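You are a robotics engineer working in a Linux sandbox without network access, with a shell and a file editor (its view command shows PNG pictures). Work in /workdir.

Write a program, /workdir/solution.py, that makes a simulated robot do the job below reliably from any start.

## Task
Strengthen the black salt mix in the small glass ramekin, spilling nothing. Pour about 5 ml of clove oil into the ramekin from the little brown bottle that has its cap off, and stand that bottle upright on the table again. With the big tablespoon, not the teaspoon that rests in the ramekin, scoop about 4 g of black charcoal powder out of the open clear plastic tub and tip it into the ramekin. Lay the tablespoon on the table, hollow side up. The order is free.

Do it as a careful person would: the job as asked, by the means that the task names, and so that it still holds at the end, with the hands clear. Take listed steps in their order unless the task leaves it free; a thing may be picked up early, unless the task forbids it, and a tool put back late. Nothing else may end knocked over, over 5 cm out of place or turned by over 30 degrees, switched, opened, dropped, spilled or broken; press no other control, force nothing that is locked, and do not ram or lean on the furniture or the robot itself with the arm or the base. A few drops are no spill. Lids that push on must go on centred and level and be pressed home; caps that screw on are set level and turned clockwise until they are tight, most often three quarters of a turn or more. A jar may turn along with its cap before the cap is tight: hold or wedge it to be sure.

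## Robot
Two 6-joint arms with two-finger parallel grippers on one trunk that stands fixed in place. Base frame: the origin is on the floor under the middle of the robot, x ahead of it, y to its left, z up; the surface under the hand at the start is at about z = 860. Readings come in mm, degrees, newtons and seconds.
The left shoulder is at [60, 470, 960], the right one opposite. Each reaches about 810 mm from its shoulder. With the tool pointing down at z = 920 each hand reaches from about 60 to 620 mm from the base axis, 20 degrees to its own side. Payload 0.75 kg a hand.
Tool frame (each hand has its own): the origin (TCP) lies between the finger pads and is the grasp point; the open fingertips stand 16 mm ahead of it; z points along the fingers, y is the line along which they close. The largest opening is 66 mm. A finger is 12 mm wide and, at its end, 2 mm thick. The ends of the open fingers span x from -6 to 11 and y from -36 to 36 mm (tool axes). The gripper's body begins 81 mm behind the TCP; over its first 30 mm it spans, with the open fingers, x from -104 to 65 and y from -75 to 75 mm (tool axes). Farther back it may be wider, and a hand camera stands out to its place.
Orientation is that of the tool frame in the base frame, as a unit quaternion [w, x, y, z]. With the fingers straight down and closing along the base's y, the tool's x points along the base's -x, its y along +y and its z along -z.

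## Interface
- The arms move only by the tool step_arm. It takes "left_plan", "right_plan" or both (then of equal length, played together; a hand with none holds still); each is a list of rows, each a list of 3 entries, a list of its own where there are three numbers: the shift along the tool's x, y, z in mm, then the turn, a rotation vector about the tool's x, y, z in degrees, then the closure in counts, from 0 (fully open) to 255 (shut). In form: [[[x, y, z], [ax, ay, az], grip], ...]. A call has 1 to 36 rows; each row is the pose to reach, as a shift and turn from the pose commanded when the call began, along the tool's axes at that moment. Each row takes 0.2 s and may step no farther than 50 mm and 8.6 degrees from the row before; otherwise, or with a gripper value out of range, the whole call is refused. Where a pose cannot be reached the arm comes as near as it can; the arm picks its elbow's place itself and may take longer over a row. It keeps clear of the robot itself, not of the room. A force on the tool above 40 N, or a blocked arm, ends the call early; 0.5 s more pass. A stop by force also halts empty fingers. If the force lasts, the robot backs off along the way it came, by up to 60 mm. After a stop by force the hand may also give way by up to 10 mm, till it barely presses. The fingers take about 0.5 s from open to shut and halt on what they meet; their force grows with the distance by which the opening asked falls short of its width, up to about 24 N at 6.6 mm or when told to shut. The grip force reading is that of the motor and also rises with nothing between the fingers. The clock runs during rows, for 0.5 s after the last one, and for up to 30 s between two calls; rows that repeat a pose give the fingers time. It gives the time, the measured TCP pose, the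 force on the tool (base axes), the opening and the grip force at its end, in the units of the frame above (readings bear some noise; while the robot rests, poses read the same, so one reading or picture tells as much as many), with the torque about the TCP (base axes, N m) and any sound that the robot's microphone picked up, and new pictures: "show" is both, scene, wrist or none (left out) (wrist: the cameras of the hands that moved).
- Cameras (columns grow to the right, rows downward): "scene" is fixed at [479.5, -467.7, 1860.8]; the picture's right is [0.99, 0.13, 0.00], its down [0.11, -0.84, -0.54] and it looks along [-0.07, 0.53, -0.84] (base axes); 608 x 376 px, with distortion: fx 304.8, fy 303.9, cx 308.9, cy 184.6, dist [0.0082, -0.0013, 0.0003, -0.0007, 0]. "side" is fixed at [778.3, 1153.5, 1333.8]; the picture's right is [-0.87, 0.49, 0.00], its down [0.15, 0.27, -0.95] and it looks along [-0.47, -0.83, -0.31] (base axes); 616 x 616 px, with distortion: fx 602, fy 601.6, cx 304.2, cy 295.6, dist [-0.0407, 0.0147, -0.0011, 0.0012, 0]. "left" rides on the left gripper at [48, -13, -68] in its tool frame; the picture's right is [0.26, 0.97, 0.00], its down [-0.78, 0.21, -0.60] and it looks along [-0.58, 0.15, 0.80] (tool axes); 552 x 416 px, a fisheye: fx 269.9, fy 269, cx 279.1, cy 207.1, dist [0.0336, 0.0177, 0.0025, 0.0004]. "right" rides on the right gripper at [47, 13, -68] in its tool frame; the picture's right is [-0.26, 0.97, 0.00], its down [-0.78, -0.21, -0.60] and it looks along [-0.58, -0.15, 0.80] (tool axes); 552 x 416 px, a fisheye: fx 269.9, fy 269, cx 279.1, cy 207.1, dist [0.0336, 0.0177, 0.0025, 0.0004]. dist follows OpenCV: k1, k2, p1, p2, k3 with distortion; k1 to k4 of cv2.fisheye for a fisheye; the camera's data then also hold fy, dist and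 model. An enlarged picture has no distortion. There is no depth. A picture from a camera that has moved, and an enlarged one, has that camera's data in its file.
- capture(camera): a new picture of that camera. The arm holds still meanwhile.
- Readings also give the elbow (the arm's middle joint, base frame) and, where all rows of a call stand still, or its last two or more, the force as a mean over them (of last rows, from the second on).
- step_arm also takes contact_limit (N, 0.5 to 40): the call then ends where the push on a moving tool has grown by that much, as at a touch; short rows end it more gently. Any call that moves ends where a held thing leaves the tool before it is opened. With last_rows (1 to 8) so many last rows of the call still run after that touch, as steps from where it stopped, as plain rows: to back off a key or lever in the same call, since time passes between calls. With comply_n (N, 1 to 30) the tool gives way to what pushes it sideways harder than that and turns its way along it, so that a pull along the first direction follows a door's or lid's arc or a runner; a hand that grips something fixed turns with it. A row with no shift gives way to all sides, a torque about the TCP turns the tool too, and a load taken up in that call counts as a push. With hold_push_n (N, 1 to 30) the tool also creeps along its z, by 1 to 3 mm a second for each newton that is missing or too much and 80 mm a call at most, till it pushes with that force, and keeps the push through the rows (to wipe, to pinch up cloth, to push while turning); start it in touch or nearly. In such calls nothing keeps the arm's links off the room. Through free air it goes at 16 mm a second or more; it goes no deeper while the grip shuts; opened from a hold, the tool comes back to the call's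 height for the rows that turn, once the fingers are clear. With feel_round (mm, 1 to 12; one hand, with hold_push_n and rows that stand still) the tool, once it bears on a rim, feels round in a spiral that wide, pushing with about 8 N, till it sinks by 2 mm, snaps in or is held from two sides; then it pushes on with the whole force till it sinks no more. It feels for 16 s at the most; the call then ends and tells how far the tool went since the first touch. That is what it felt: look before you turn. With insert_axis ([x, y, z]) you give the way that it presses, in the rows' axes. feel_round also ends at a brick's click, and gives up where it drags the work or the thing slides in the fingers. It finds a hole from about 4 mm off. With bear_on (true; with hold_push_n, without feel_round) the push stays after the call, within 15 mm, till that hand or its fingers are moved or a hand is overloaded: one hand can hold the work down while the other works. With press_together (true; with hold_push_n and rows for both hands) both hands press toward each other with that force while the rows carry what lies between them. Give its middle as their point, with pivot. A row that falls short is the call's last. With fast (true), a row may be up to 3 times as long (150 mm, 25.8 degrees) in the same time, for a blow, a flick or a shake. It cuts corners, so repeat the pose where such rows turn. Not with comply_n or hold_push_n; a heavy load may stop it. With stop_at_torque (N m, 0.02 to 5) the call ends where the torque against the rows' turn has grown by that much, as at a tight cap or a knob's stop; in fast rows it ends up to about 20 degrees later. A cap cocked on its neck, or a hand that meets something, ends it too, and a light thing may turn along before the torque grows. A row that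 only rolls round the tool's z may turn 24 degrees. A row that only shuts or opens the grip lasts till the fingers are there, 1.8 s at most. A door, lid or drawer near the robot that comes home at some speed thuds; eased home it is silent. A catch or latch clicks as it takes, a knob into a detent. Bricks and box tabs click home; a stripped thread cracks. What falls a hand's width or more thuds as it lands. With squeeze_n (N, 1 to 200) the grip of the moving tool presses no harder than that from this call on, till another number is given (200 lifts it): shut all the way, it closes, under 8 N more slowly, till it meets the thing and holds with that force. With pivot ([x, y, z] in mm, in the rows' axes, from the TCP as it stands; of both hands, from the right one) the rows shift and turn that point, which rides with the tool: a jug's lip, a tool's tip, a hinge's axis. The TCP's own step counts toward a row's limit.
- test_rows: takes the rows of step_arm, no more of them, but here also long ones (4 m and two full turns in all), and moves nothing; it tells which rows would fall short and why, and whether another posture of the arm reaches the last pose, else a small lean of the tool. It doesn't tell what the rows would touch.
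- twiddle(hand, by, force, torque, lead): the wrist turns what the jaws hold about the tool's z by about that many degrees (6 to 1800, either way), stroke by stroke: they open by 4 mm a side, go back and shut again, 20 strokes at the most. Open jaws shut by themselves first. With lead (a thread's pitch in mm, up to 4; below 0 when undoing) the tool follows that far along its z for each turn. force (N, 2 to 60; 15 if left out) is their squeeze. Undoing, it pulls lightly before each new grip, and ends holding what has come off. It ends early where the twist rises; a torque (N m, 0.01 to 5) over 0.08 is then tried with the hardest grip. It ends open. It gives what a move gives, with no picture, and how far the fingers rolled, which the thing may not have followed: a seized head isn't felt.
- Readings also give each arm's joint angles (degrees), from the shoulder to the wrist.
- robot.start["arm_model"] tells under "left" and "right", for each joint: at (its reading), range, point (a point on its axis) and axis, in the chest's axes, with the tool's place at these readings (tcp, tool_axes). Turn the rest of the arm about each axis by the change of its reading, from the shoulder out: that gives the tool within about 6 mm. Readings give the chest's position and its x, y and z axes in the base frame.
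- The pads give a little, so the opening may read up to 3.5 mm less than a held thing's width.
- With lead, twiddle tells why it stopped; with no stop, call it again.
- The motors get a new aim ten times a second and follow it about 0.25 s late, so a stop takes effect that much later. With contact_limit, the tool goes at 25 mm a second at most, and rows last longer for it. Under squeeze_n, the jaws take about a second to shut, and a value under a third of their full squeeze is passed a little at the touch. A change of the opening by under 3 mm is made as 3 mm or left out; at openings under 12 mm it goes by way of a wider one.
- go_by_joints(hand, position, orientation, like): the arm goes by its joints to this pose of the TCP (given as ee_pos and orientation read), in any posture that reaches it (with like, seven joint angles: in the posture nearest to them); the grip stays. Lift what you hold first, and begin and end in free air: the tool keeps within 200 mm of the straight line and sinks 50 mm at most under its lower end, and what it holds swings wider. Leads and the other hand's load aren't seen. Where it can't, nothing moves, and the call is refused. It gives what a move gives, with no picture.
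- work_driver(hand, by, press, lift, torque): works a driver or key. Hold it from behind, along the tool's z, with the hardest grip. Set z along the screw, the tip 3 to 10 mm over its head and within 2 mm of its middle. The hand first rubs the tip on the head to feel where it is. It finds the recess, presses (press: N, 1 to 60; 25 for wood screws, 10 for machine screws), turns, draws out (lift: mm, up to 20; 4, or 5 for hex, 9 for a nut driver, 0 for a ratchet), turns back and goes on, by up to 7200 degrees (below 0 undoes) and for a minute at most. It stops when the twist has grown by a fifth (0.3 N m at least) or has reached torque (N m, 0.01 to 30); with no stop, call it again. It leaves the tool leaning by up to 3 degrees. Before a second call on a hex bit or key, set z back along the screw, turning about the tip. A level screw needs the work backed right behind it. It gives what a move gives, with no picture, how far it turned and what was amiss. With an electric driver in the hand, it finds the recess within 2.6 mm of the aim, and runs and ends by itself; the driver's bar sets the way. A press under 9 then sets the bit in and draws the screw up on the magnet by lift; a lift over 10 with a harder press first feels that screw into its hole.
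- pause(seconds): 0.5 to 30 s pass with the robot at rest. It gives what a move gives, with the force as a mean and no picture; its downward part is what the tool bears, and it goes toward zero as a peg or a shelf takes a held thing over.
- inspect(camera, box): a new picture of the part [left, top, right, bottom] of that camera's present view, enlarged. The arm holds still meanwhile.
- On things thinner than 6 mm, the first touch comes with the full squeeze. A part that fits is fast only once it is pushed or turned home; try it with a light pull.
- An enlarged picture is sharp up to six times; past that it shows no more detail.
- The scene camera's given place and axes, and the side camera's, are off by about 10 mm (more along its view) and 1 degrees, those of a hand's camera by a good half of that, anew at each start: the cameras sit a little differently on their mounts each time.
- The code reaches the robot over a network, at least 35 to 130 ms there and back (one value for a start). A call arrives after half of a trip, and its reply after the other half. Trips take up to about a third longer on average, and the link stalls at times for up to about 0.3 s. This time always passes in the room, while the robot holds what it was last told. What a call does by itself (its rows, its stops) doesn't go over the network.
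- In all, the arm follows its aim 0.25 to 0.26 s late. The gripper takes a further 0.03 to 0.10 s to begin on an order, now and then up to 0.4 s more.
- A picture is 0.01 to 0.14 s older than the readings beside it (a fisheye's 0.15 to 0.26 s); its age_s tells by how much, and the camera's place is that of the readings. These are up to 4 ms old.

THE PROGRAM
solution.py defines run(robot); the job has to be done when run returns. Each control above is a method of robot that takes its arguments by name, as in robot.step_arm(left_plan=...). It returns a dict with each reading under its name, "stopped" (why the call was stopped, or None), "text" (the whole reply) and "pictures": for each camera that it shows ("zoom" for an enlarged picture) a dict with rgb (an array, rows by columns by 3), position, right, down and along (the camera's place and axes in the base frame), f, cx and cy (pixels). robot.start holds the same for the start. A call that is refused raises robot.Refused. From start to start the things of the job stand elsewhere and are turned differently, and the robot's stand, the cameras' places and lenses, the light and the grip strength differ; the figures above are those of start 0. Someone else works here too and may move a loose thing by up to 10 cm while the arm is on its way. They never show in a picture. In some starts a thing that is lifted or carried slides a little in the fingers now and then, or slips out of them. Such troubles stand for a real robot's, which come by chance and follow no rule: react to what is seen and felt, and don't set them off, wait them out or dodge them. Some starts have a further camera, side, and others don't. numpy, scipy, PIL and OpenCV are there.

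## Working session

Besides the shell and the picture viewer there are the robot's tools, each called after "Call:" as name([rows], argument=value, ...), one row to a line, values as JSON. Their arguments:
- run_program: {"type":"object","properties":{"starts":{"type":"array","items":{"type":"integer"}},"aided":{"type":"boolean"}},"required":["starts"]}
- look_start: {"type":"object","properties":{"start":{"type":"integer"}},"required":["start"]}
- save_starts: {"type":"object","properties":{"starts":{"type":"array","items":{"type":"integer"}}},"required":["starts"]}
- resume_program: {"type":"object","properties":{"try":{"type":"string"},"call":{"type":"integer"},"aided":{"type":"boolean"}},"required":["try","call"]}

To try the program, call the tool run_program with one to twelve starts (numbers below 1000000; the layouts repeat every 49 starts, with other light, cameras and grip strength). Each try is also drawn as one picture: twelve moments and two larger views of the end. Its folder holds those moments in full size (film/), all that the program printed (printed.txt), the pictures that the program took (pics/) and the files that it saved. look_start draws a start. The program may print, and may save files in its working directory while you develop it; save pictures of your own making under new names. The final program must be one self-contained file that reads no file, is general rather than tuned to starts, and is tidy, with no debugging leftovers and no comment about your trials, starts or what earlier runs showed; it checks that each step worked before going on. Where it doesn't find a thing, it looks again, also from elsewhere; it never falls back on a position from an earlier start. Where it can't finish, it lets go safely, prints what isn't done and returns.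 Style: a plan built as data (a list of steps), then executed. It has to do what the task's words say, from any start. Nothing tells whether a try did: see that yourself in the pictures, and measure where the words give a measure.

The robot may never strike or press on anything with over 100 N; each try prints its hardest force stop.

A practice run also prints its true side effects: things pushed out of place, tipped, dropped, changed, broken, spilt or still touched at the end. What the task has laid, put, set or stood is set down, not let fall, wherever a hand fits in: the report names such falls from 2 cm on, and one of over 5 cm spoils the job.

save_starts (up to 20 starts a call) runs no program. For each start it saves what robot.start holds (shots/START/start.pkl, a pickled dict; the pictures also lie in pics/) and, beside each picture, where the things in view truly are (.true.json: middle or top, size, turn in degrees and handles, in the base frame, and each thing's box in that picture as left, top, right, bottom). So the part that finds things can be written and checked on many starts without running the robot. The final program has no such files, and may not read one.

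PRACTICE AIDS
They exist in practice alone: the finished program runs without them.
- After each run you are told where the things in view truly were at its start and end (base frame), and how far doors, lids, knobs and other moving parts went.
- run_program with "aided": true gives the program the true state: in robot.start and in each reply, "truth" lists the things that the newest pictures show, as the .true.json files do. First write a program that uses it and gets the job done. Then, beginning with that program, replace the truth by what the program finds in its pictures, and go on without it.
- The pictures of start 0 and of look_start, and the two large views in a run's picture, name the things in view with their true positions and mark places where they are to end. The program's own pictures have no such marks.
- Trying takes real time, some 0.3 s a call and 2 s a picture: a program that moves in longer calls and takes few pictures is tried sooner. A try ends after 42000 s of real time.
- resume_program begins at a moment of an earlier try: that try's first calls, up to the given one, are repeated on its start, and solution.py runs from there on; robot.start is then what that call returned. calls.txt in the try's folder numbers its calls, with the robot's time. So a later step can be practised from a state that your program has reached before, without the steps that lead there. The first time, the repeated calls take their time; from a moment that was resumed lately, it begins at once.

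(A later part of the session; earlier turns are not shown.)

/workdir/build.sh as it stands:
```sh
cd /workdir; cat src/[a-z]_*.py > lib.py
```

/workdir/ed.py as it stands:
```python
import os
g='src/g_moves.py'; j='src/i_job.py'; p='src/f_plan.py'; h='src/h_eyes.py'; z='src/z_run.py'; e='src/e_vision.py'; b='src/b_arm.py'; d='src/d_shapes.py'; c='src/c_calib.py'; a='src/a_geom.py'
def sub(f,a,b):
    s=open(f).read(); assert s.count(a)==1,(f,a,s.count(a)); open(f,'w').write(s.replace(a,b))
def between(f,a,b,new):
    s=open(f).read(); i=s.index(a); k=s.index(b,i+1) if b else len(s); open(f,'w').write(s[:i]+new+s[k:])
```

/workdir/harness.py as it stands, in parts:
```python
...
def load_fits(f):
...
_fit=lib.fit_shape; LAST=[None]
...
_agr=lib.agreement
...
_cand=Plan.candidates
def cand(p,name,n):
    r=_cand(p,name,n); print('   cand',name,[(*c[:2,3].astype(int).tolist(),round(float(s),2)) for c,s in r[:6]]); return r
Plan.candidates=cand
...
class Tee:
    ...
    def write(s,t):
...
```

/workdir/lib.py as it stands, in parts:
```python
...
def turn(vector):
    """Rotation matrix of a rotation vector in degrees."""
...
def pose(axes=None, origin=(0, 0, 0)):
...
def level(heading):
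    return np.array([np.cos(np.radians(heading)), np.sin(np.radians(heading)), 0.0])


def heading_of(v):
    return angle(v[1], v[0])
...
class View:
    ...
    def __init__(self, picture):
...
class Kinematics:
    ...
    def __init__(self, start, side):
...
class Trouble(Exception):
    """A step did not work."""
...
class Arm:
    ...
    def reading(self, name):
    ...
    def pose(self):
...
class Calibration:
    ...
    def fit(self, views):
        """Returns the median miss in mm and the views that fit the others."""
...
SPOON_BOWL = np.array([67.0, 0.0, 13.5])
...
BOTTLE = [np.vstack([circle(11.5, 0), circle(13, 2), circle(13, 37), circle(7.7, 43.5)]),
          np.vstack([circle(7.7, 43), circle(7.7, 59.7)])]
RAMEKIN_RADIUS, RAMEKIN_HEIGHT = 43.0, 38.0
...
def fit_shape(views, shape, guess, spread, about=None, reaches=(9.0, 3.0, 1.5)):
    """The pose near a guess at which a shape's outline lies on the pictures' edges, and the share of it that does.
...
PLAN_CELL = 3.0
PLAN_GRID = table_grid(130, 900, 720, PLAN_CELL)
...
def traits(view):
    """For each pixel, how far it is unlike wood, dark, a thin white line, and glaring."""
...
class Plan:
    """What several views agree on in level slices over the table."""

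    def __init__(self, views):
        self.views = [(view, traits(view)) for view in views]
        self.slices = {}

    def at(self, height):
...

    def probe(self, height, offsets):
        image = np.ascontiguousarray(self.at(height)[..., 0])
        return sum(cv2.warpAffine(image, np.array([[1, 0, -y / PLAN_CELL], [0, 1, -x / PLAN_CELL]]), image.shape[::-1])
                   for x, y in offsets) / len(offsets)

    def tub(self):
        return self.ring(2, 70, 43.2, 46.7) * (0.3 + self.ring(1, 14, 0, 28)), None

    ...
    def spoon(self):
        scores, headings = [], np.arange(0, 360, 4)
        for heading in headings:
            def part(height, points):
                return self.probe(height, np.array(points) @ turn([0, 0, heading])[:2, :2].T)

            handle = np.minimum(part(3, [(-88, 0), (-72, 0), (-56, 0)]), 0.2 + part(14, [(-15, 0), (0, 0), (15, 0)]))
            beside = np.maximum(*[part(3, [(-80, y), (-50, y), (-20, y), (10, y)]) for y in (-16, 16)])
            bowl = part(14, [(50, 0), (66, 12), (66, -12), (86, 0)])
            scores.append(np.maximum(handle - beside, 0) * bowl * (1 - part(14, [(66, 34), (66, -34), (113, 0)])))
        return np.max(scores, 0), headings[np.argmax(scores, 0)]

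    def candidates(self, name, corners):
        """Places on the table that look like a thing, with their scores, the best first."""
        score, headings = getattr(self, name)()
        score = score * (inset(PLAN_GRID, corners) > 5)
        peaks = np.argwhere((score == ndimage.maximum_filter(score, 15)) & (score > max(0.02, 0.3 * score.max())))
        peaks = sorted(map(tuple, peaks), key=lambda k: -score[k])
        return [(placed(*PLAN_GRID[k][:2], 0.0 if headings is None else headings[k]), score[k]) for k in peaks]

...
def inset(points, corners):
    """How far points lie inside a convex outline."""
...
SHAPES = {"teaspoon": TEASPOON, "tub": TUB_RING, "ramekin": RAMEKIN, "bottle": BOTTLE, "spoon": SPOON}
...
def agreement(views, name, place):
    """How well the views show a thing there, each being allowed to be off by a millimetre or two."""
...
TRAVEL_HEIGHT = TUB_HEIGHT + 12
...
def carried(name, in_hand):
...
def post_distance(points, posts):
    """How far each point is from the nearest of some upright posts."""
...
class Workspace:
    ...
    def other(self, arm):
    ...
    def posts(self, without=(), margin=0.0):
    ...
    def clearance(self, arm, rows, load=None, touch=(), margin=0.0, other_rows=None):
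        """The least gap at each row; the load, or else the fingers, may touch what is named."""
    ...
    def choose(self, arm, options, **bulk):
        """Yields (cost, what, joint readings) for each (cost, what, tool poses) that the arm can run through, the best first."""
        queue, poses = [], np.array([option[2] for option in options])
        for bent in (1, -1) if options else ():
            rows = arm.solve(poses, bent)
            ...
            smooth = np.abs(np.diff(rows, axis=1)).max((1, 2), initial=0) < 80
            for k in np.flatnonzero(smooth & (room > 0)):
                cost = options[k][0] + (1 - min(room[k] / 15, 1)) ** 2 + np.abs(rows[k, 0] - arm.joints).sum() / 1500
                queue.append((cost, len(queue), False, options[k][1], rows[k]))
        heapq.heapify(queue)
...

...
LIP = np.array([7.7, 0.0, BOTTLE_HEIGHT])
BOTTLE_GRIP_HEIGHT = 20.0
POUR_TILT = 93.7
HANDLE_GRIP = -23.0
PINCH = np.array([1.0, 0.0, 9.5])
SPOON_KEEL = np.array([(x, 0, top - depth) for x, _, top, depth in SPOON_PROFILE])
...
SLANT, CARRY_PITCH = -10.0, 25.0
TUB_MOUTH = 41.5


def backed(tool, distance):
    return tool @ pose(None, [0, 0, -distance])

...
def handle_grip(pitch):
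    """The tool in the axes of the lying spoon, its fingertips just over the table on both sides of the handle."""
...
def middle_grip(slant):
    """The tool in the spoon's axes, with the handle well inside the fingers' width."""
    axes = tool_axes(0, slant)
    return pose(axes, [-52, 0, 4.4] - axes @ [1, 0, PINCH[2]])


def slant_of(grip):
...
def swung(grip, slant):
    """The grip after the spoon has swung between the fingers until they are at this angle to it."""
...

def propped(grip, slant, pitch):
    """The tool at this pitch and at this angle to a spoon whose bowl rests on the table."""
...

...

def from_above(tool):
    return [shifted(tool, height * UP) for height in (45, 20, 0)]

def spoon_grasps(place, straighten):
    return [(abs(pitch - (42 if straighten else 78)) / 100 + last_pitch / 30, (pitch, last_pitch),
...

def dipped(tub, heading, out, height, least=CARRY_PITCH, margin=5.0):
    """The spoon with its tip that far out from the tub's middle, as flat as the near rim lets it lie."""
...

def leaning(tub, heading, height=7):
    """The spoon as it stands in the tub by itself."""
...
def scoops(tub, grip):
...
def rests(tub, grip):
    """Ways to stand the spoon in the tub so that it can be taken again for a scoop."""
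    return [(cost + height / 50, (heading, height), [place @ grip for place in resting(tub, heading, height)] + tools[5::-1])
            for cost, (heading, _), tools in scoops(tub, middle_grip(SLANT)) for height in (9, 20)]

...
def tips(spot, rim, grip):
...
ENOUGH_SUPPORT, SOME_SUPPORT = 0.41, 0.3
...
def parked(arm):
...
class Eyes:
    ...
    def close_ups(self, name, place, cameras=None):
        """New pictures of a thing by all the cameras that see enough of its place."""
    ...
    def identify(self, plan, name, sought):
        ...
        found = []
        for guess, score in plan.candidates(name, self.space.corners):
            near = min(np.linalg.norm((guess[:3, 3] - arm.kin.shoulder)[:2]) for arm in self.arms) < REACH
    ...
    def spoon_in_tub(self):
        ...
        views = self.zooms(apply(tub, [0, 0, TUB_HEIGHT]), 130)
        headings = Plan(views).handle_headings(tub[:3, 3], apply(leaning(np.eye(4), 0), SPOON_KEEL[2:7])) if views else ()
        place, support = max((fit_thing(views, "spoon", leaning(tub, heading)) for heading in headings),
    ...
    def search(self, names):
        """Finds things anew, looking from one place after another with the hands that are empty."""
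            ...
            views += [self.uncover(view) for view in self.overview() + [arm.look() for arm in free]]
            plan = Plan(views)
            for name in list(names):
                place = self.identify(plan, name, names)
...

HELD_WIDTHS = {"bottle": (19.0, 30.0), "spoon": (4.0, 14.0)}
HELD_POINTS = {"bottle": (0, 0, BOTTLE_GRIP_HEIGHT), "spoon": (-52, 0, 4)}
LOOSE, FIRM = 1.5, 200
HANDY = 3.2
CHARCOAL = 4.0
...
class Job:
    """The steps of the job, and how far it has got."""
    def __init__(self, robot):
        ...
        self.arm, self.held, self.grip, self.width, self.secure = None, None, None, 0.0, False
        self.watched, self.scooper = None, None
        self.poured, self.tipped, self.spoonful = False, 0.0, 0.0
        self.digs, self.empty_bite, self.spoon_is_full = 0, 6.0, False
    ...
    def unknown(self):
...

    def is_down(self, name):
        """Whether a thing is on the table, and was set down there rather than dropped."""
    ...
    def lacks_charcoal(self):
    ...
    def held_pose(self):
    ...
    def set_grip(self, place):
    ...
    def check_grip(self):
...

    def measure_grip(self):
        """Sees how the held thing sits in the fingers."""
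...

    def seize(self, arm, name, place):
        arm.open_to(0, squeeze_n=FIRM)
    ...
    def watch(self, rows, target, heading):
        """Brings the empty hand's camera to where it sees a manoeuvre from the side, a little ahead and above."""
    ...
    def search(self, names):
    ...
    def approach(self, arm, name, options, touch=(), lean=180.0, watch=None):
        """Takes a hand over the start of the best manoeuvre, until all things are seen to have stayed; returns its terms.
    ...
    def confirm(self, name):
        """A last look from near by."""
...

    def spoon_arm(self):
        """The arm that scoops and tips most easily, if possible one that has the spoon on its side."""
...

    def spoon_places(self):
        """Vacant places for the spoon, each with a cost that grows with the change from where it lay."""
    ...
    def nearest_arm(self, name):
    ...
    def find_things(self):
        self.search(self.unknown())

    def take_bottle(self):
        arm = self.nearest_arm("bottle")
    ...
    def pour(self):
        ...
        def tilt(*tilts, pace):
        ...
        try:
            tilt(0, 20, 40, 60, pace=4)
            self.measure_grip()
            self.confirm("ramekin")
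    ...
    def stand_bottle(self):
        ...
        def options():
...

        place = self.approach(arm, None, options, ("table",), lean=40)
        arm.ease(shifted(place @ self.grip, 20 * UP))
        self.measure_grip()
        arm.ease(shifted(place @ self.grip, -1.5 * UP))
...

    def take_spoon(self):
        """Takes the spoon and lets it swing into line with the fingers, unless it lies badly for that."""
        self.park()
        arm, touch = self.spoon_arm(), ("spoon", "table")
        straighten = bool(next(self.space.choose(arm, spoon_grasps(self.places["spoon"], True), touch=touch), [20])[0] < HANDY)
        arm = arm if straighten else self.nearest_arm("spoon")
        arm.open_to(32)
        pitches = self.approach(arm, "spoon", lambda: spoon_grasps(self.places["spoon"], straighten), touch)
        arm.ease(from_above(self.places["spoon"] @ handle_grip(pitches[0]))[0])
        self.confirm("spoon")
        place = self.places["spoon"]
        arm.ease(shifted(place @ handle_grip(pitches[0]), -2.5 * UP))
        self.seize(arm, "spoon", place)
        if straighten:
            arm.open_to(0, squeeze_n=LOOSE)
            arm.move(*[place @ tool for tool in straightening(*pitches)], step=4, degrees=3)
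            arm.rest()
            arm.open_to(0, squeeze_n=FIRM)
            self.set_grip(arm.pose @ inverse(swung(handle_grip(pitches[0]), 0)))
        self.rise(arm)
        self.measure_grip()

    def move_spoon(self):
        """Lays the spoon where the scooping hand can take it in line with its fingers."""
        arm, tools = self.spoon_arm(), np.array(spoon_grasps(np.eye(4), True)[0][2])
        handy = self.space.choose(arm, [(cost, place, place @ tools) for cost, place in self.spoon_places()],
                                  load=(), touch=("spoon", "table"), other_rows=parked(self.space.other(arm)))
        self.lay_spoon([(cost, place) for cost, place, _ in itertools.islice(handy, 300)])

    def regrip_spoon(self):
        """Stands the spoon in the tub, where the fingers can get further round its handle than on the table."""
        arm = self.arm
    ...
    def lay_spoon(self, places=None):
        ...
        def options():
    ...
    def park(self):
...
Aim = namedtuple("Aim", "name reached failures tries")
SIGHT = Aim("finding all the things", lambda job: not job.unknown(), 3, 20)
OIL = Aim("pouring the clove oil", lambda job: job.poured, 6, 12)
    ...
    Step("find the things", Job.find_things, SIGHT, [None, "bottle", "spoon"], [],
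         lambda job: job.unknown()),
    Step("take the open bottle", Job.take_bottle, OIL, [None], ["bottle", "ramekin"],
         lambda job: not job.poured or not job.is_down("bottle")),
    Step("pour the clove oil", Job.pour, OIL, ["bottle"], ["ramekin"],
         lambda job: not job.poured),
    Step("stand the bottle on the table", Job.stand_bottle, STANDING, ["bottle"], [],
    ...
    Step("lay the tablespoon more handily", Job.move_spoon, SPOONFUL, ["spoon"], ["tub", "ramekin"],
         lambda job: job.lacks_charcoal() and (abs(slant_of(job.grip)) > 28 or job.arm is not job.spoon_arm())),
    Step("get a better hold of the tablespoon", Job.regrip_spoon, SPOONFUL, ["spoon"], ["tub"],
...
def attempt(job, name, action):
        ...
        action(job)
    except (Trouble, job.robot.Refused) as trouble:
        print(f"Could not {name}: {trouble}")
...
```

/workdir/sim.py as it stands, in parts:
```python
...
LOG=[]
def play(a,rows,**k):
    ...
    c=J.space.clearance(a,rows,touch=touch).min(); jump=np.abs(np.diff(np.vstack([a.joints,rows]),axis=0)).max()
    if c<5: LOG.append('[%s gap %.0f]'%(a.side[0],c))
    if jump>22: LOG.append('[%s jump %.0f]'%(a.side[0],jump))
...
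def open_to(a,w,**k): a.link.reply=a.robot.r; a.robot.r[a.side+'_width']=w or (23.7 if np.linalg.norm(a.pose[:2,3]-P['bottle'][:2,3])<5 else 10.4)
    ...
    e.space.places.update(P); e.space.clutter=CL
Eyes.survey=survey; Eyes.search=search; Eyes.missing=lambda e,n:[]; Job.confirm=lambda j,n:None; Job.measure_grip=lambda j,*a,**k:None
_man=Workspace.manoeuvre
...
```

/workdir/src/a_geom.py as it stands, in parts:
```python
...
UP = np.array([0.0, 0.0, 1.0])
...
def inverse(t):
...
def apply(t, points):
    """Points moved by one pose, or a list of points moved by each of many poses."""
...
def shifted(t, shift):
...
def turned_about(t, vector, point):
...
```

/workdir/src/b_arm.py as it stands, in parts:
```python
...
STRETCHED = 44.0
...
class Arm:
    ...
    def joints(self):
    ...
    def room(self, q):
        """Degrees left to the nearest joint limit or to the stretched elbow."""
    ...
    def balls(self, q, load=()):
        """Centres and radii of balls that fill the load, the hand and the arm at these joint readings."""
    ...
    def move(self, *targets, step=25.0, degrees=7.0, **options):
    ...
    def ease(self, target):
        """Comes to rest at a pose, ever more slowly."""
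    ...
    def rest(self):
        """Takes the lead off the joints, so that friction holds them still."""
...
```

```bash
cd /workdir; export OMP_NUM_THREADS=1; python - <<'E'
from ed import *
sub(g,"PINCH = np.array([1.0, 0.0, 9.5])","PINCH = np.array([9.5, 0.0, 5.5])")
sub(g,"axes @ [1, 0, PINCH[2]])","axes @ [1, 0, 9.5])")
sub(g,"TUB_MOUTH = 41.5\n","""TUB_MOUTH = 41.5

# Angles between the fingers and a spoon taken from the table, each with a cost: the smaller, the less of its handle they hold.
FIRST_SLANTS = {54: 0.0, 42: 0.1, 33: 0.3, 25: 0.7, 17: 2.0, 8: 5.0}
""")
between(g,"def propped(","def from_above(",'''def propped(grip, slant, rise):
    """The tool at this angle to a spoon whose bowl rests on the table and whose handle is raised by some degrees."""
    lifted = turned_about(np.eye(4), [0, rise, 0], SPOON_BOWL)
    return shifted(lifted, -apply(lifted, SPOON_KEEL)[:, 2].min() * UP) @ swung(grip, slant)


def straightening(pitch, slant, rise):
    """The tool as it lifts the handle, so that the loosely held spoon swings nearer into line with the fingers."""
    return [propped(handle_grip(pitch), pitch + share * (slant - pitch), share * rise) for share in np.linspace(0, 1, 7)[1:]]


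''')
between(g,"def spoon_grasps(","def dipped(",'''def spoon_grasps(place, slant=None):
    """Ways to take the spoon from the table and bring it to a slant, or else to lift it as it lies."""
    hows = [(pitch, min(pitch, slant or pitch), rise) for pitch in range(42, 139, 12) for rise in ((15, 27, 40) if slant else (0,))]
    return [(abs(how[0] - (slant or 78)) / 100 + how[2] / 100, how,
             [place @ tool for tool in from_above(handle_grip(how[0])) + straightening(*how)]) for how in hows]


def laying(grip, pitch):
    """The tool as it sets the bowl on the table and lowers the handle."""
    slant = slant_of(grip)
    tools = [propped(grip, now, max(slant, pitch) - now) for now in np.linspace(slant, max(slant, pitch), 5)]
    return from_above(tools[0]) + tools[1:]


''')
sub(g,"def leaning(tub, heading, height=7):","def leaning(tub, heading, height=18):")
sub(g,"for height in (9, 20)]","for height in (17, 26)]")
sub(g,"return [(cost + height / 50, (heading, height)","return [(cost / 2 + height / 30, (heading, height)")
sub(j,"HANDY = 3.2","HANDY = 2.0")
sub(p,"""                cost = options[k][0] + (1 - min(room[k] / 15, 1)) ** 2 + np.abs(rows[k, 0] - arm.joints).sum() / 1500
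                queue.append((cost, len(queue)""","""                queue.append((options[k][0] + effort[k], len(queue)""")
sub(p,"""            for k in np.flatnonzero(smooth""","""            effort = ((1 - np.minimum(room / 15, 1)) ** 2 + np.clip(STRETCHED - rows[..., 3].min(1), 0, 10) / 30
                      + np.abs(rows[:, 0] - arm.joints).sum(1) / 1500 + 0.4 * (len(arm.load) and bent * arm.joints[5] < 0))
            for k in np.flatnonzero(smooth""")
between(j,"    def spoon_arm(self):","    def spoon_places(",'''    def least_cost(self, arm, grip, options):
        """The cost of the best of some manoeuvres with the spoon."""
        bulk = dict(load=carried("spoon", inverse(grip)), touch=("tub", "table"), other_rows=parked(self.space.other(arm)))
        return next(self.space.choose(arm, options, **bulk), [20])[0]

    def spoon_arm(self):
        """The arm that scoops and tips most easily, if possible one that has the spoon on its side."""
        def cost(arm):
            grip = middle_grip(SLANT)
            ways = scoops(self.places["tub"], grip), tips(self.places["ramekin"][:3, 3], RAMEKIN_HEIGHT, grip)
            far = np.linalg.norm(self.places.get("spoon", self.homes.get("spoon"))[:3, 3] - arm.kin.shoulder)
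            return sum(self.least_cost(arm, grip, options) for options in ways) + far / 300

        self.scooper = self.scooper or min(self.arms, key=cost)
        return self.scooper

    def first_slant(self):
        """The safest hold with which the scooping hand can still stand the spoon in the tub."""
        def cost(slant):
            grip = swung(handle_grip(54), slant + 4)
            return FIRST_SLANTS[slant] + self.least_cost(self.spoon_arm(), grip, rests(self.places["tub"], grip))

        return min(FIRST_SLANTS, key=cost)

    def can_stand_spoon(self):
        return self.arm is self.spoon_arm() and self.least_cost(self.arm, self.grip, rests(self.places["tub"], self.grip)) < 20

''')
between(j,"    def take_spoon(self):","    def regrip_spoon(",'''    def take_spoon(self):
        """Takes the spoon and lets it swing nearer into line with the fingers, unless it lies badly for that."""
        self.park()
        arm, slant, touch = self.spoon_arm(), self.first_slant(), ("spoon", "table")
        if next(self.space.choose(arm, spoon_grasps(self.places["spoon"], slant), touch=touch), [20])[0] > HANDY:
            arm, slant = self.nearest_arm("spoon"), None
        arm.open_to(32)
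        pitch, slant, rise = self.approach(arm, "spoon", lambda: spoon_grasps(self.places["spoon"], slant), touch)
        arm.ease(from_above(self.places["spoon"] @ handle_grip(pitch))[0])
        self.confirm("spoon")
        place = self.places["spoon"]
        arm.ease(shifted(place @ handle_grip(pitch), -2.5 * UP))
        self.seize(arm, "spoon", place)
        if slant < pitch:
            arm.open_to(0, squeeze_n=LOOSE)
            arm.move(*[place @ tool for tool in straightening(pitch, slant, rise)], step=4, degrees=3)
            arm.rest()
            arm.open_to(0, squeeze_n=FIRM)
            self.set_grip(arm.pose @ inverse(swung(self.grip, slant)))
        self.rise(arm)
        self.measure_grip()

    def move_spoon(self):
        """Lays the spoon where the scooping hand can take it nearer into line with its fingers."""
        arm, ways = self.spoon_arm(), spoon_grasps(np.eye(4), self.first_slant())
        tools = np.array(next(tools for _, (pitch, slant, rise), tools in ways if pitch > 50 and slant + rise > 45))
        handy = self.space.choose(arm, [(cost, place, place @ tools) for cost, place in self.spoon_places()],
                                  load=(), touch=("spoon", "table"), other_rows=parked(self.space.other(arm)))
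        self.lay_spoon([(cost, place) for cost, place, _ in itertools.islice(handy, 300)])

''')
sub(z,"job.lacks_charcoal() and (abs(slant_of(job.grip)) > 28 or job.arm is not job.spoon_arm())","job.lacks_charcoal() and not job.can_stand_spoon()")
E
sh build.sh; cat simstubs.py; (python sim.py $(seq 0 17) > s1.txt 2>&1 &  python sim.py $(seq 18 35) > s2.txt 2>&1; wait); cat s1.txt s2.txt | cut -c1-250
```

```text
_vp=Workspace.viewpoints
def vp(w,*a,**k):
    for q in _vp(w,*a,**k):
        if os.environ.get('DBG'): print('vp',q,w.clearance(a[0],[q],margin=100))
        yield q
Workspace.viewpoints=vp
_ch=Workspace.choose
def ch(w,a,o,**k):
    if os.environ.get('DBG'): print('choose',len(o))
    return _ch(w,a,o,**k)
Workspace.choose=ch
0 L90,40 L30,1,0,9 L(541,445,90) R114,114,0 R(560,-280,-60),42 R54,42,15 R6,26 R6,27 R20,25,-125,8 R(560,-240,-20),54 | 260s cpu 9
1 L87,40 L0,1,0,9 L(357,316,87) R54,54,15 R-6,17 R-6,27 R10,25,-125,8 R(390,-342,-82),54 | 238s cpu 6
2 L39,40 L0,1,0,9 L(228,107,39) R54,54,15 R120,17 R120,27 R130,25,125,8 R(320,-280,140),54 | 234s cpu 6
3 L75,40 L10,1,0,9 L(430,266,75) R54,54,15 R96,17 R96,27 R90,45,115,8 R(253,-359,105),54 | 237s cpu 6
4 L75,40 L30,1,-28,18 L(460,289,75) R78,54,15 R-24,26 R-24,27 R0,25,-125,8 R(400,-360,-80),54 | 240s cpu 6
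5 L261,40 L270,1,0,9 L(451,366,-99) R54,33,15 R90,26 R90,27 R90,25,125,8 R(520,-160,80),54 | 224s cpu 6
6 L90,40 L20,1,0,9 L(326,324,90) R78,54,15 R132,26 R132,27 R110,25,125,8 R(480,-240,120),54 | 240s cpu 6
7 L27,40 L20,1,-28,9 L(562,279,27) R78,33,40 [r gap -16] R-12,26 [r gap -16] R-12,27 R10,25,-125,8 R(480,-360,-80),54 | 248s cpu 6
8 L48,40 L20,1,-28,9 L(576,297,48) R54,54,15 R-30,17 R-30,27 R0,25,-125,8 R(521,-372,-60),54 | 237s cpu 6
9 L84,40 L10,1,0,9 L(439,319,84) R102,54,15 R-24,17 R-24,27 R10,25,-125,8 R(520,-280,-60),54 | 236s cpu 6
10 L84,40 L20,1,-28,9 L(483,369,84) R114,114,0 R(440,-240,160),42 R66,42,15 R90,26 R90,27 R80,25,125,8 R(440,-240,120),54 | 266s cpu 10
11 L300,40 L270,1,0,9 L(652,440,-60) R78,78,0 R(440,-120,-40),42 L42,25,15 L-24,17 L-24,27 L20,25,125,8 L(400,-40,-60),54 | 264s cpu 9
12 L84,40 L260,1,28,9 L(487,357,84) R54,8,27 R60,26 R60,21 R80,25,125,8 R(520,-280,100),54 | 240s cpu 6
13 L267,40 L20,1,-28,9 L(614,192,-87) R114,114,0 R(520,-200,120),42 R54,25,15 R78,26 R78,27 R80,45,115,8 R(480,-160,100),54 | 257s cpu 10
14 L66,40 L20,1,-28,9 L(455,245,66) R102,54,40 R-6,17 R-6,27 R20,25,-125,8 R(560,-240,-20),54 | 241s cpu 6
15 L102,40 L20,1,0,9 L(400,454,102) R42,17,15 R60,26 R60,21 R90,25,125,8 R(320,-120,80),54 | 226s cpu 6
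16 L51,40 L230,1,55,30 L(504,225,51) R102,102,0 R(560,-400,-100),42 R66,25,27 R6,26 R6,27 R10,25,-125,8 R(560,-360,-60),54 | 269s cpu 9
17 L12,40 L20,1,-28,9 L(539,363,12) R54,8,27 R30,26 R30,21 R30,25,-125,8 R(396,-128,-19),54 | 234s cpu 6
18 L0,40 L20,1,0,9 L(489,250,0) R54,54,15 R-18,17 R-18,27 R0,25,-125,8 R(520,-280,-60),54 | 231s cpu 6
19 L93,40 L30,1,0,9 L(382,342,93) R78,25,40 R6,26 R6,27 R20,25,-125,8 R(400,-120,-40),54 | 244s cpu 6
20 L102,40 L10,1,0,9 L(374,384,102) R54,42,15 R18,26 R18,27 R30,25,-125,8 R(470,-323,-18),54 | 232s cpu 6
21 L69,40 L20,1,0,9 L(596,439,69) R54,42,15 R36,26 R36,27 R20,25,-125,8 R(406,-83,20),54 | 228s cpu 6
22 L48,40 L30,1,0,9 L(588,282,48) R54,25,15 R30,26 R30,27 R30,25,-125,8 R(464,-137,-9),54 | 234s cpu 5
23 L108,40 L30,1,0,9 NOVIEW L(419,442,108) R54,25,15 R72,26 R72,27 R30,25,-125,8 [r jump 25] R(480,-120,100),54 | 227s cpu 6
24 L12,40 L20,1,-28,9 L(562,353,12) R54,54,15 R-12,26 R-12,27 R20,25,-125,8 R(440,-280,-60),54 | 231s cpu 6
25 L261,40 L240,-1,0,9 L(593,327,-99) R126,126,0 R(400,-80,-100),42 L54,33,15 L-54,26 L-54,27 L-80,25,-125,8 L(360,-40,-80),54 | 281s cpu 9
26 L243,40 L20,1,-28,9 L(503,69,-111) R54,54,15 R-6,17 R-6,27 R20,25,-125,8 R(413,-432,-60),54 | 239s cpu 6
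27 L60,40 L250,1,55,18 L(555,310,60) R54,42,15 R72,26 R72,27 R70,25,125,8 R(512,-375,86),54 | 235s cpu 6
28 L273,40 L280,1,28,9 L(589,349,-87) R78,33,40 R72,26 R72,27 R40,25,125,8 R(440,-200,100),54 | 247s cpu 6
29 L42,40 L240,1,28,18 L(442,142,42) R114,114,0 R(440,-280,140),42 R54,33,15 R78,26 R78,27 R80,25,125,8 R(440,-280,120),54 | 271s cpu 10
30 L54,40 L220,1,55,18 [l gap 5] L(432,184,54) R54,54,15 R102,17 R102,27 R100,25,125,8 R(600,-320,60),54 | 241s cpu 6
31 L42,40 L20,1,-28,9 L(659,327,42) R54,42,15 R18,26 R18,27 R20,25,-125,8 R(486,-291,-2),54 | 235s cpu 6
32 L264,40 L20,1,-28,9 [l jump 22] L(538,133,-96) [l jump 22] R54,54,15 R96,17 R96,27 R110,25,125,8 R(360,-400,120),54 | 244s cpu 6
33 L273,40 L230,-1,28,9 L(582,212,-87) R66,33,27 R60,26 R60,27 R80,25,125,8 R(480,-280,120),54 | 236s cpu 6
34 L282,40 L240,1,55,18 L(613,177,-78) R66,25,27 R42,26 R42,27 R70,25,125,8 R(480,-360,40),54 | 228s cpu 6
35 L96,40 L30,1,0,9 L(452,391,96) R114,114,0 R(480,-200,140),42 R66,54,15 R114,26 R114,27 R90,25,125,8 R(520,-120,80),54 | 256s cpu 10
```

```bash
cd /workdir; export OMP_NUM_THREADS=1; cat > t_gap.py <<'E'
import sys; src=open('sim.py').read().replace("    if c<5: LOG","""    if c<0:
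        cs=J.space.clearance(a,rows,touch=touch); q=rows[cs.argmin()]; C_,R_=a.balls(q,a.load); d=post_distance(C_,J.space.clutter)-R_; k=d.argmin(); print(cs.round(),q,k,len(R_),C_[k],R_[k],d[k]); d=post_distance(C_,J.space.posts())-R_; k=d.argmin(); print(k,C_[k],d[k])
    if c<5: LOG""")
exec(src)
E
python t_gap.py 7; cat fake.py
```

```text
[ 10.   7.   4.   0.  -3.  -6.  -9. -12. -16.] [ 13.64  32.25   0.    46.85  -4.68 117.33 164.09] 46 66 [ 569.99 -359.98 1112.58] 18.0 166.09154526887752
46 [ 569.99 -359.98 1112.58] 166.09154526887752
[-16. -13.  -9.  -6.  -2.   2.   7.  11.  15.  18.  22.  26.  29.  33.  37.  41.  44.  46.  48.  50.  50.  50.  50.  50.  50.  50.  50.  50.  50.  50.  50.  50.  50.  50.  50.  50.  50.  50.] [ 13.64  32.25   0.    46.85  -4.68 117.33 164.09] 46 66 [ 569.99 -359.98 1112.58] 18.0 166.09154526887735
46 [ 569.99 -359.98 1112.58] 166.09154526887735
7 L27,40 L20,1,-28,9 L(562,279,27) R78,33,40 [r gap -16] R-12,26 [r gap -16] R-12,27 R10,25,-125,8 R(480,-360,-80),54 | 248s cpu 6
"""offline planning checks: layouts from shots/, no robot"""
from dev import *
class FR:
    def __init__(s,st): s.start=st
def layout(i):
    t={}
    for f in glob.glob(f'/workdir/shots/{i}/pics/*.true.json'):
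        for th in json.load(open(f))['things']:
            if 'centre' in th: t[th['name']]=th
            elif 'top' in th: t.setdefault(th['name'],th)
    P={n:placed(*t[k]['centre'][:2],t[k]['yaw']*(n=='spoon')) for n,k in NAMES.items()}; P['teaspoon']=placed(*P['ramekin'][:2,3],74)
    tab=t.get('oak table',{}).get('top') or [712,-236]; x,y=tab[:2]
    return P,np.array([(x+84,y-139,100,200),(x+84,y+100,36,145),(x+93,y+820,36,280)],float),np.array([(x-470,y-350),(x+400,y-350),(x+400,y+950),(x-470,y+950)])
def fake(i):
    s=pickle.load(open(f'/workdir/shots/{i}/start.pkl','rb')); robot=FR(s); link=Link(robot); link.reply=dict(s); arms=[Arm(link,k) for k in('right','left')]
    W=Workspace(arms); W.places,W.clutter,W.corners=layout(i)
    for a in arms: put(a,a.solve(parkp(a)))
    return arms[0],arms[1],W
def put(a,q,w=None):
    a.link.reply[a.side+'_joint angles']=list(q)
    if w is not None: a.link.reply[a.side+'_width']=w
```

```bash
cd /workdir; export OMP_NUM_THREADS=1; python - <<'E'
from ed import *
between(g,"    return [(abs(how[0] - (slant or 78))","def laying(",'''    ways = [from_above(handle_grip(how[0])) + straightening(*how) for how in hows]
    return [(abs(how[0] - (slant or 78)) / 100 + how[2] / 100, how, place @ np.array(way + [shifted(way[-1], TRAVEL_HEIGHT * UP)]))
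            for how, way in zip(hows, ways)]


''')
sub(j,"tools = np.array(next(tools for _, (pitch, slant, rise), tools in ways if pitch > 50 and slant + rise > 45))","tools = next(tools for _, (pitch, slant, rise), tools in ways if pitch > 50 and slant + rise > 38)")
sub(g,"17: 2.0, 8: 5.0}","19: 1.8, 13: 3.5, 7: 6.0}")
E
sh build.sh; grep -n 'spoon .* 0\.[3-9].* 9[0-9][0-9]\.\|Could\|STEP' runs/023_start3/out.txt | cut -c1-140 | sed -n 6,30p
```

```text
54:STEP take the tablespoon call 140 t 182.9
71:Could not take the tablespoon: the right arm stopped: stopped in row 9 (right hand): the held thing left the tool; the commanded pose is 
72:STEP get clear call 163 t 216.9
79:STEP find the things call 170 t 224.2
127:Could not find the things: not to be found: spoon
128:STEP get clear call 241 t 260.2
135:STEP find the things call 250 t 272.3
163:   fit 102 call 293 spoon s 0.32 at [ 410.  -154.1  926.8] d [ 3.7  5.2 -3. ] [11.9 -4.6 -9.5]
164:STEP take the tablespoon out of the tub call 293 t 289.4
198:Could not take the tablespoon out of the tub: the right arm has no free way there
199:STEP get clear call 347 t 324.8
206:STEP take the tablespoon call 354 t 329.1
215:Could not take the tablespoon: the spoon is not where it should be
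216:STEP get clear call 363 t 338.1
223:STEP take the tablespoon call 372 t 346.6
278:Could not take the tablespoon: not to be found: spoon
279:STEP get clear call 452 t 388.9
286:STEP take the tablespoon call 461 t 400.8
295:Could not take the tablespoon: the spoon is not where it should be
296:STEP get clear call 470 t 409.7
303:STEP take the tablespoon call 479 t 418.2
358:Could not take the tablespoon: not to be found: spoon
359:STEP get clear call 559 t 459.7
366:STEP take the tablespoon call 568 t 471.6
375:Could not take the tablespoon: the spoon is not where it should be
```

```bash
cd /workdir; export OMP_NUM_THREADS=1; sed -n '186,224p' runs/023_start3/out.txt | grep -v 'tub s\|ramekin s\|bottle s' | cut -c1-150; f=$(sed -n '206,215p' runs/023_start3/out.txt | grep 'fit.*spoon' | awk '{printf "runs/023_start3/f%03d_spoon.jpg ",$2}'); python mont.py v/a.jpg 1 1000 runs/023_start3/f102*.jpg $f
```

```text
   fit 118 call 329 spoon s 0.16 at [ 668.6 -404.5  860. ] d [ 1.2 -1.2  0. ] [0.  0.  0.5]
   fit 119 call 330 spoon l 0.23 at [491.4 414.4 860. ] d [ 6.  -5.3  0. ] [ 0.   0.  -0.5]
   fit 120 call 332 spoon sr 0.21 at [ 403.5 -153.4  934.6] d [-2.3  1.8  2. ] [-0.2 -4.7 -2. ]
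   fit 121 call 332 spoon sr 0.19 at [ 447.9 -183.   930.8] d [-1.8 -0.5 -3.2] [-10.4  -3.5   6.8]
   fit 122 call 332 spoon sr 0.16 at [ 402.1 -243.6  928.3] d [ 2.6  2.7 -2. ] [-13.9  -3.6   6.9]
   cand spoon [(238, 648, 0.2), (886, -486, 0.17), (727, -369, 0.16), (214, 648, 0.16), (196, 600, 0.15), (547, 657, 0.14)]
   fit 123 call 342 spoon l 0.12 at [238.1 649.2 860. ] d [0.9 0.8 0. ] [ 0.   0.  -0.1]
   fit 124 call 343 spoon r 0.09 at [ 727.5 -369.7  860. ] d [ 0.  -0.8  0. ] [0.  0.  2.5]
   fit 125 call 344 spoon l 0.23 at [212.6 645.3 860. ] d [2.1 2.2 0. ] [ 0.  0. -6.]
   fit 126 call 345 spoon l 0.07 at [194.7 603.2 860. ] d [-1.5 -3.1  0. ] [ 0.  0. -1.]
   fit 127 call 345 spoon l 0.46 at [551.5 646.7 860. ] d [ 5.9 -9.5 -0. ] [ 0.   0.  -2.6]
! manoeuvre the right arm has no free way there
Could not take the tablespoon out of the tub: the right arm has no free way there
STEP get clear call 347 t 324.8
   open right 39.9 {'squeeze_n': 200} 39.9 0.0 [ 297.5 -399.9 1149.5]
   open left 46.4 {'squeeze_n': 200} 46.4 0.0 [ 269.7  469.2 1140.9]
= missing [] call 354
STEP take the tablespoon call 354 t 329.1
   open left 32 {} 32.3 0.0 [ 269.7  469.  1141. ]
= manoeuvre (78, 0) call 355
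= missing [] call 360
   ease left [-0.8  0.6  0.4] F [ 7.1  2.8 -1.3]
   fit 134 call 363 spoon l 0.27 at [552.6 662.8 860. ] d [-1.9 16.   0. ] [0.  0.  8.5]
Could not take the tablespoon: the spoon is not where it should be
STEP get clear call 363 t 338.1
   open right 39.9 {'squeeze_n': 200} 39.9 0.1 [ 268.7 -467.8 1141.8]
   open left 32.3 {'squeeze_n': 200} 32.3 0.1 [508.9 655.4 923.2]
= missing [] call 372
STEP take the tablespoon call 372 t 346.6
   open left 32 {} 32.3 0.1 [ 269.7  464.9 1140.9]
```

```bash
cd /workdir; python mont.py v/c.jpg 3 420 runs/023_start3/f102*.jpg runs/023_start3/f127*.jpg runs/023_start3/f134*.jpg
```

```text
(no output)
```

View /workdir/v/a.jpg

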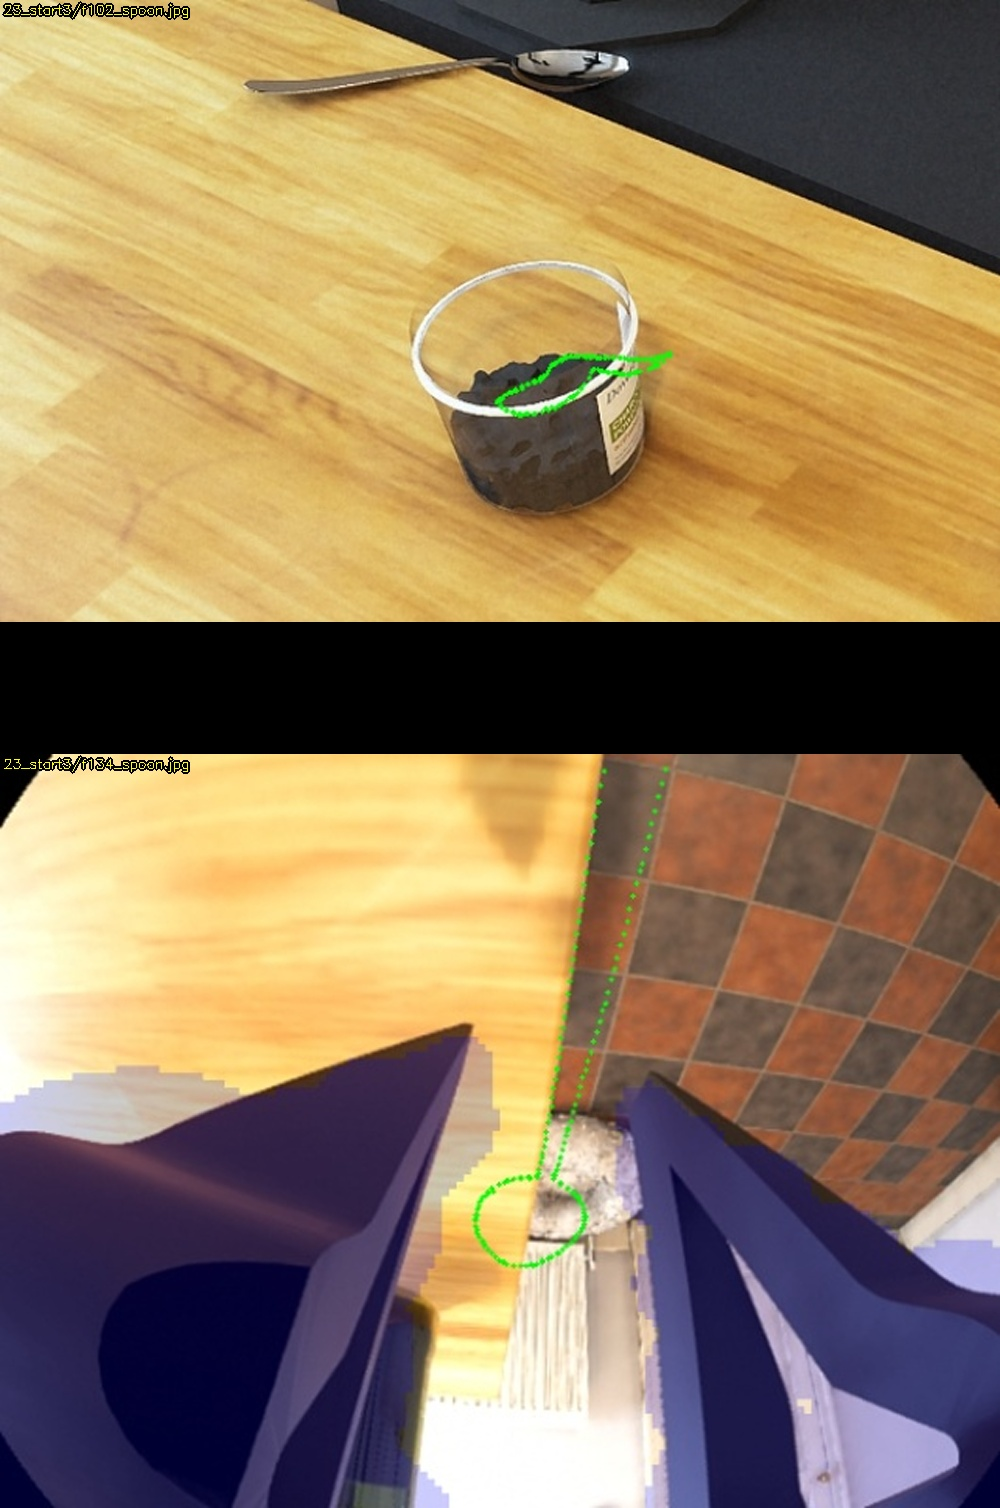

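```bash
cd /workdir; export OMP_NUM_THREADS=1; python - <<'E'
from ed import *
# coarse spoon detector: nothing beyond the table's edge counts
between(e,"    def probe(self","    def tub(self",'''    def probe(self, height, offsets, beyond):
        image = np.where(self.on_top, self.at(height)[..., 0], np.float32(beyond))
        return sum(cv2.warpAffine(image, np.array([[1, 0, -y / PLAN_CELL], [0, 1, -x / PLAN_CELL]]), image.shape[::-1])
                   for x, y in offsets) / len(offsets)

''')
sub(e,'''    def __init__(self, views):
        self.views = [(view, traits(view)) for view in views]
''','''    def __init__(self, views, corners=None):
        self.views = [(view, traits(view)) for view in views]
        self.on_top = corners is None or inset(PLAN_GRID, corners) > 12
''')
sub(e,'''            def part(height, points):
                return self.probe(height, np.array(points) @ turn([0, 0, heading])[:2, :2].T)''','''            def part(height, points, beyond=0.0):
                return self.probe(height, np.array(points) @ turn([0, 0, heading])[:2, :2].T, beyond)''')
sub(e,"(66, -12), (86, 0)])","(66, -12), (86, 0)], 0.7)")
sub(e,"def candidates(self, name, corners):","def candidates(self, name):")
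sub(e,"score = score * (inset(PLAN_GRID, corners) > 5)","score = score * self.on_top")
sub(h,"plan.candidates(name, self.space.corners)","plan.candidates(name)")
sub(h,"            plan = Plan(views)\n","            plan = Plan(views, self.space.corners)\n")
sub(h,"SPOON_KEEL[2:7])) if views else ()","SPOON_KEEL[2:7])) if len(views) > 1 else ()")
sub('harness.py',"def cand(p,name,n):\n    r=_cand(p,name,n);","def cand(p,name):\n    r=_cand(p,name);")
# search budget per thing
sub(j,'''        self.watched, self.scooper = None, None
''','''        self.watched, self.scooper, self.searches = None, None, Counter()
''')
sub(j,'''    def is_down(self, name):''','''    def sought(self):
        return [name for name in self.unknown() if self.searches[name] < 2]

    def is_down(self, name):''')
sub(j,'''        self.search(self.unknown())
''','''        names = self.sought()
        try:
            self.search(names)
        finally:
            self.searches.update(name for name in names if name not in self.places)
''')
sub(z,"         lambda job: job.unknown()),","         lambda job: job.space.corners is not None and job.sought()),")
sub(z,"not job.unknown(), 3, 20)","not job.unknown(), 6, 24)")
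sub(z,"except (Trouble, job.robot.Refused) as trouble:","except (Trouble, job.robot.Refused, LookupError, ValueError, cv2.error) as trouble:")
# bottle that slides
sub(j,'"bottle": (19.0, 30.0)','"bottle": (8.0, 30.0)')
between(j,"    def measure_grip(self):","    def seize(",'''    def see_grip(self, guesses, spread, enough):
        """Notes the place near one of the guesses at which the pictures show the held thing; false if there is none."""
        name, expected = self.held, self.held_pose()
        views = self.eyes.close_ups(name, expected)
        fits = [(agreement(views, name, expected) + 0.025, expected)]
        for rank, guess in enumerate(guesses if views else ()):
            place, _ = fit_shape(views, SHAPES[name], guess, spread, self.arm.pose, (14, 5, 2.5))
            fits.append((agreement(views, name, place) - 0.018 * rank, place))
            if fits[-1][0] > enough:
                break
        support, place = max(fits, key=lambda fit: fit[0])
        if support > SOME_SUPPORT:
            self.set_grip(place)
        return support > SOME_SUPPORT

    def measure_bottle(self):
        """Sees how the bottle sits in the fingers; a narrower opening tells that it hangs by its neck."""
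        self.check_grip()
        if self.arm.reading("width") < self.width - 4:
            self.set_grip(self.held_pose() @ pose(None, (self.grip[2, 3] - BOTTLE_NECK) * UP))
        self.see_grip([self.held_pose() @ pose(None, -slide * UP) for slide in (0, 9, 18)], [0, 0, 0, 2, 1, 2], 1.0)
        if self.secure and self.grip[2, 3] > BOTTLE_GRIP_HEIGHT + 9:
            self.secure = False
            raise Trouble("the bottle has slid down in the fingers")

    def measure_spoon(self):
        """Sees how the spoon sits in the fingers; one that has swung out of sight is left to hang down."""
        self.check_grip()
        tool = self.arm.pose
        guesses = [tool @ inverse(swung(self.grip, slant_of(self.grip) + swing)) for swing in (0, -12, 12, -24, 24)]
        if not self.see_grip(guesses, [1, 6, 1, 3, 1, 3], ENOUGH_SUPPORT) and abs(self.arm.reading("width") - self.width) > 0.6:
            self.set_grip(tool @ inverse(swung(self.grip, -45)))
            self.spoonful, self.secure = 0.0, False
            self.arm.open_to(0, squeeze_n=LOOSE)
            raise Trouble("the spoon has swung round in the fingers")

''')
s=open(j).read(); i=s.index("    def take_bottle"); k=s.index("    def take_spoon")
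s=s[:i]+s[i:k].replace("measure_grip","measure_bottle")+s[k:]; s=s.replace("measure_grip","measure_spoon"); open(j,'w').write(s)
sub(j,'''heading))
        self.rise(arm)
        self.measure_bottle()''','''heading))
        self.secure = True
        self.rise(arm)
        self.measure_bottle()''')
sub(j,'''        try:
            tilt(0, 20, 40, 60, pace=4)''','''        self.measure_bottle()
        try:
            tilt(0, 20, 40, 60, pace=4)''')
sub(j,'''        place = self.approach(arm, None, options, ("table",), lean=40)
''','''        place = self.approach(arm, None, options, ("table",), lean=40)
        self.measure_bottle()
''')
sub(g,"BOTTLE_GRIP_HEIGHT = 20.0","BOTTLE_GRIP_HEIGHT, BOTTLE_NECK = 20.0, 54.0")
sub(z,'''["ramekin"],
         lambda job: not job.poured),''','''["ramekin"],
         lambda job: not job.poured and job.secure),''')
sub(j,'''            arm.rest()
            if watch:
                self.watch(''','''            arm.rest()
            if np.abs(arm.joints - rows[0]).max() > 15:
                continue
            if watch:
                self.watch(''')
sub('sim.py',"Job.measure_grip=lambda","Job.measure_bottle=Job.measure_spoon=lambda")
E
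sh build.sh
cat > t_bs.py <<'E'
from dev import *
import time
from harness import load_fits,_fit,_agr
import lib; lib.fit_shape=_fit
for d in sorted(glob.glob('runs/023_*')):
    out=[]
    for n,name,views,guess,a,k,p,s in load_fits(d+'/fits.pkl'):
        if name=='bottle' and a and list(a[0])==[0,0,0,2,1,2] and views and (not out or n>last+1):
            last=n; r=[]
            for sl in (0,9,18):
                pl,_=_fit(views,BOTTLE,guess@pose(None,-sl*UP),*a); r.append((_agr(views,'bottle',pl)-0.002*sl,(inverse(guess)@pl)[2,3]))
            b=max(r); out.append('%s %.2f/%.0f'%(''.join(v.side[0] for v in views),*b)+('*' if b is not r[0] else ''))
        elif name=='bottle' and out and n==last+1 and a: last=n
    print(d[5:],' | '.join(out))
E
python t_bs.py
```

```text
023_start11 sl 0.46/-0 | srl 0.52/-0 | l 0.45/5 | srl 0.47/-0 | sl 0.48/-0
023_start12 sl 0.51/1 | l 0.52/0 | l 0.47/1 | rl 0.47/0 | sl 0.53/0
023_start13 sl 0.51/-0 | srl 0.62/0 | rl 0.57/-1 | srl 0.55/0 | sl 0.46/-0
023_start15 l 0.59/-1 | l 0.57/-4 | l 0.46/-3* | sl 0.61/0 | l 0.54/-0
023_start16 sl 0.58/1 | rl 0.53/1 | srl 0.61/1 | rl 0.52/1 | sl 0.58/1
023_start22 sl 0.53/-1 | rl 0.52/-2 | l 0.46/1 | rl 0.50/-1 | sl 0.52/0
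023_start25 
023_start3 sl 0.57/1 | srl 0.54/1 | sl 0.44/0 | rl 0.50/-0 | sl 0.55/-2
023_start30 l 0.53/1 | rl 0.52/1 | srl 0.53/1 | rl 0.52/1 | l 0.55/0
023_start34 l 0.44/1 | rl 0.47/-4 | sl 0.51/0 | sl 0.57/0 | l 0.64/0 | l 0.61/0 | l 0.60/0
023_start4 sl 0.55/1 | rl 0.50/0 | rl 0.48/0 | srl 0.48/-1 | sl 0.45/-1
023_start6 sl 0.55/1 | rl 0.66/0 | l 0.52/1 | srl 0.48/0 | sl 0.56/0
```

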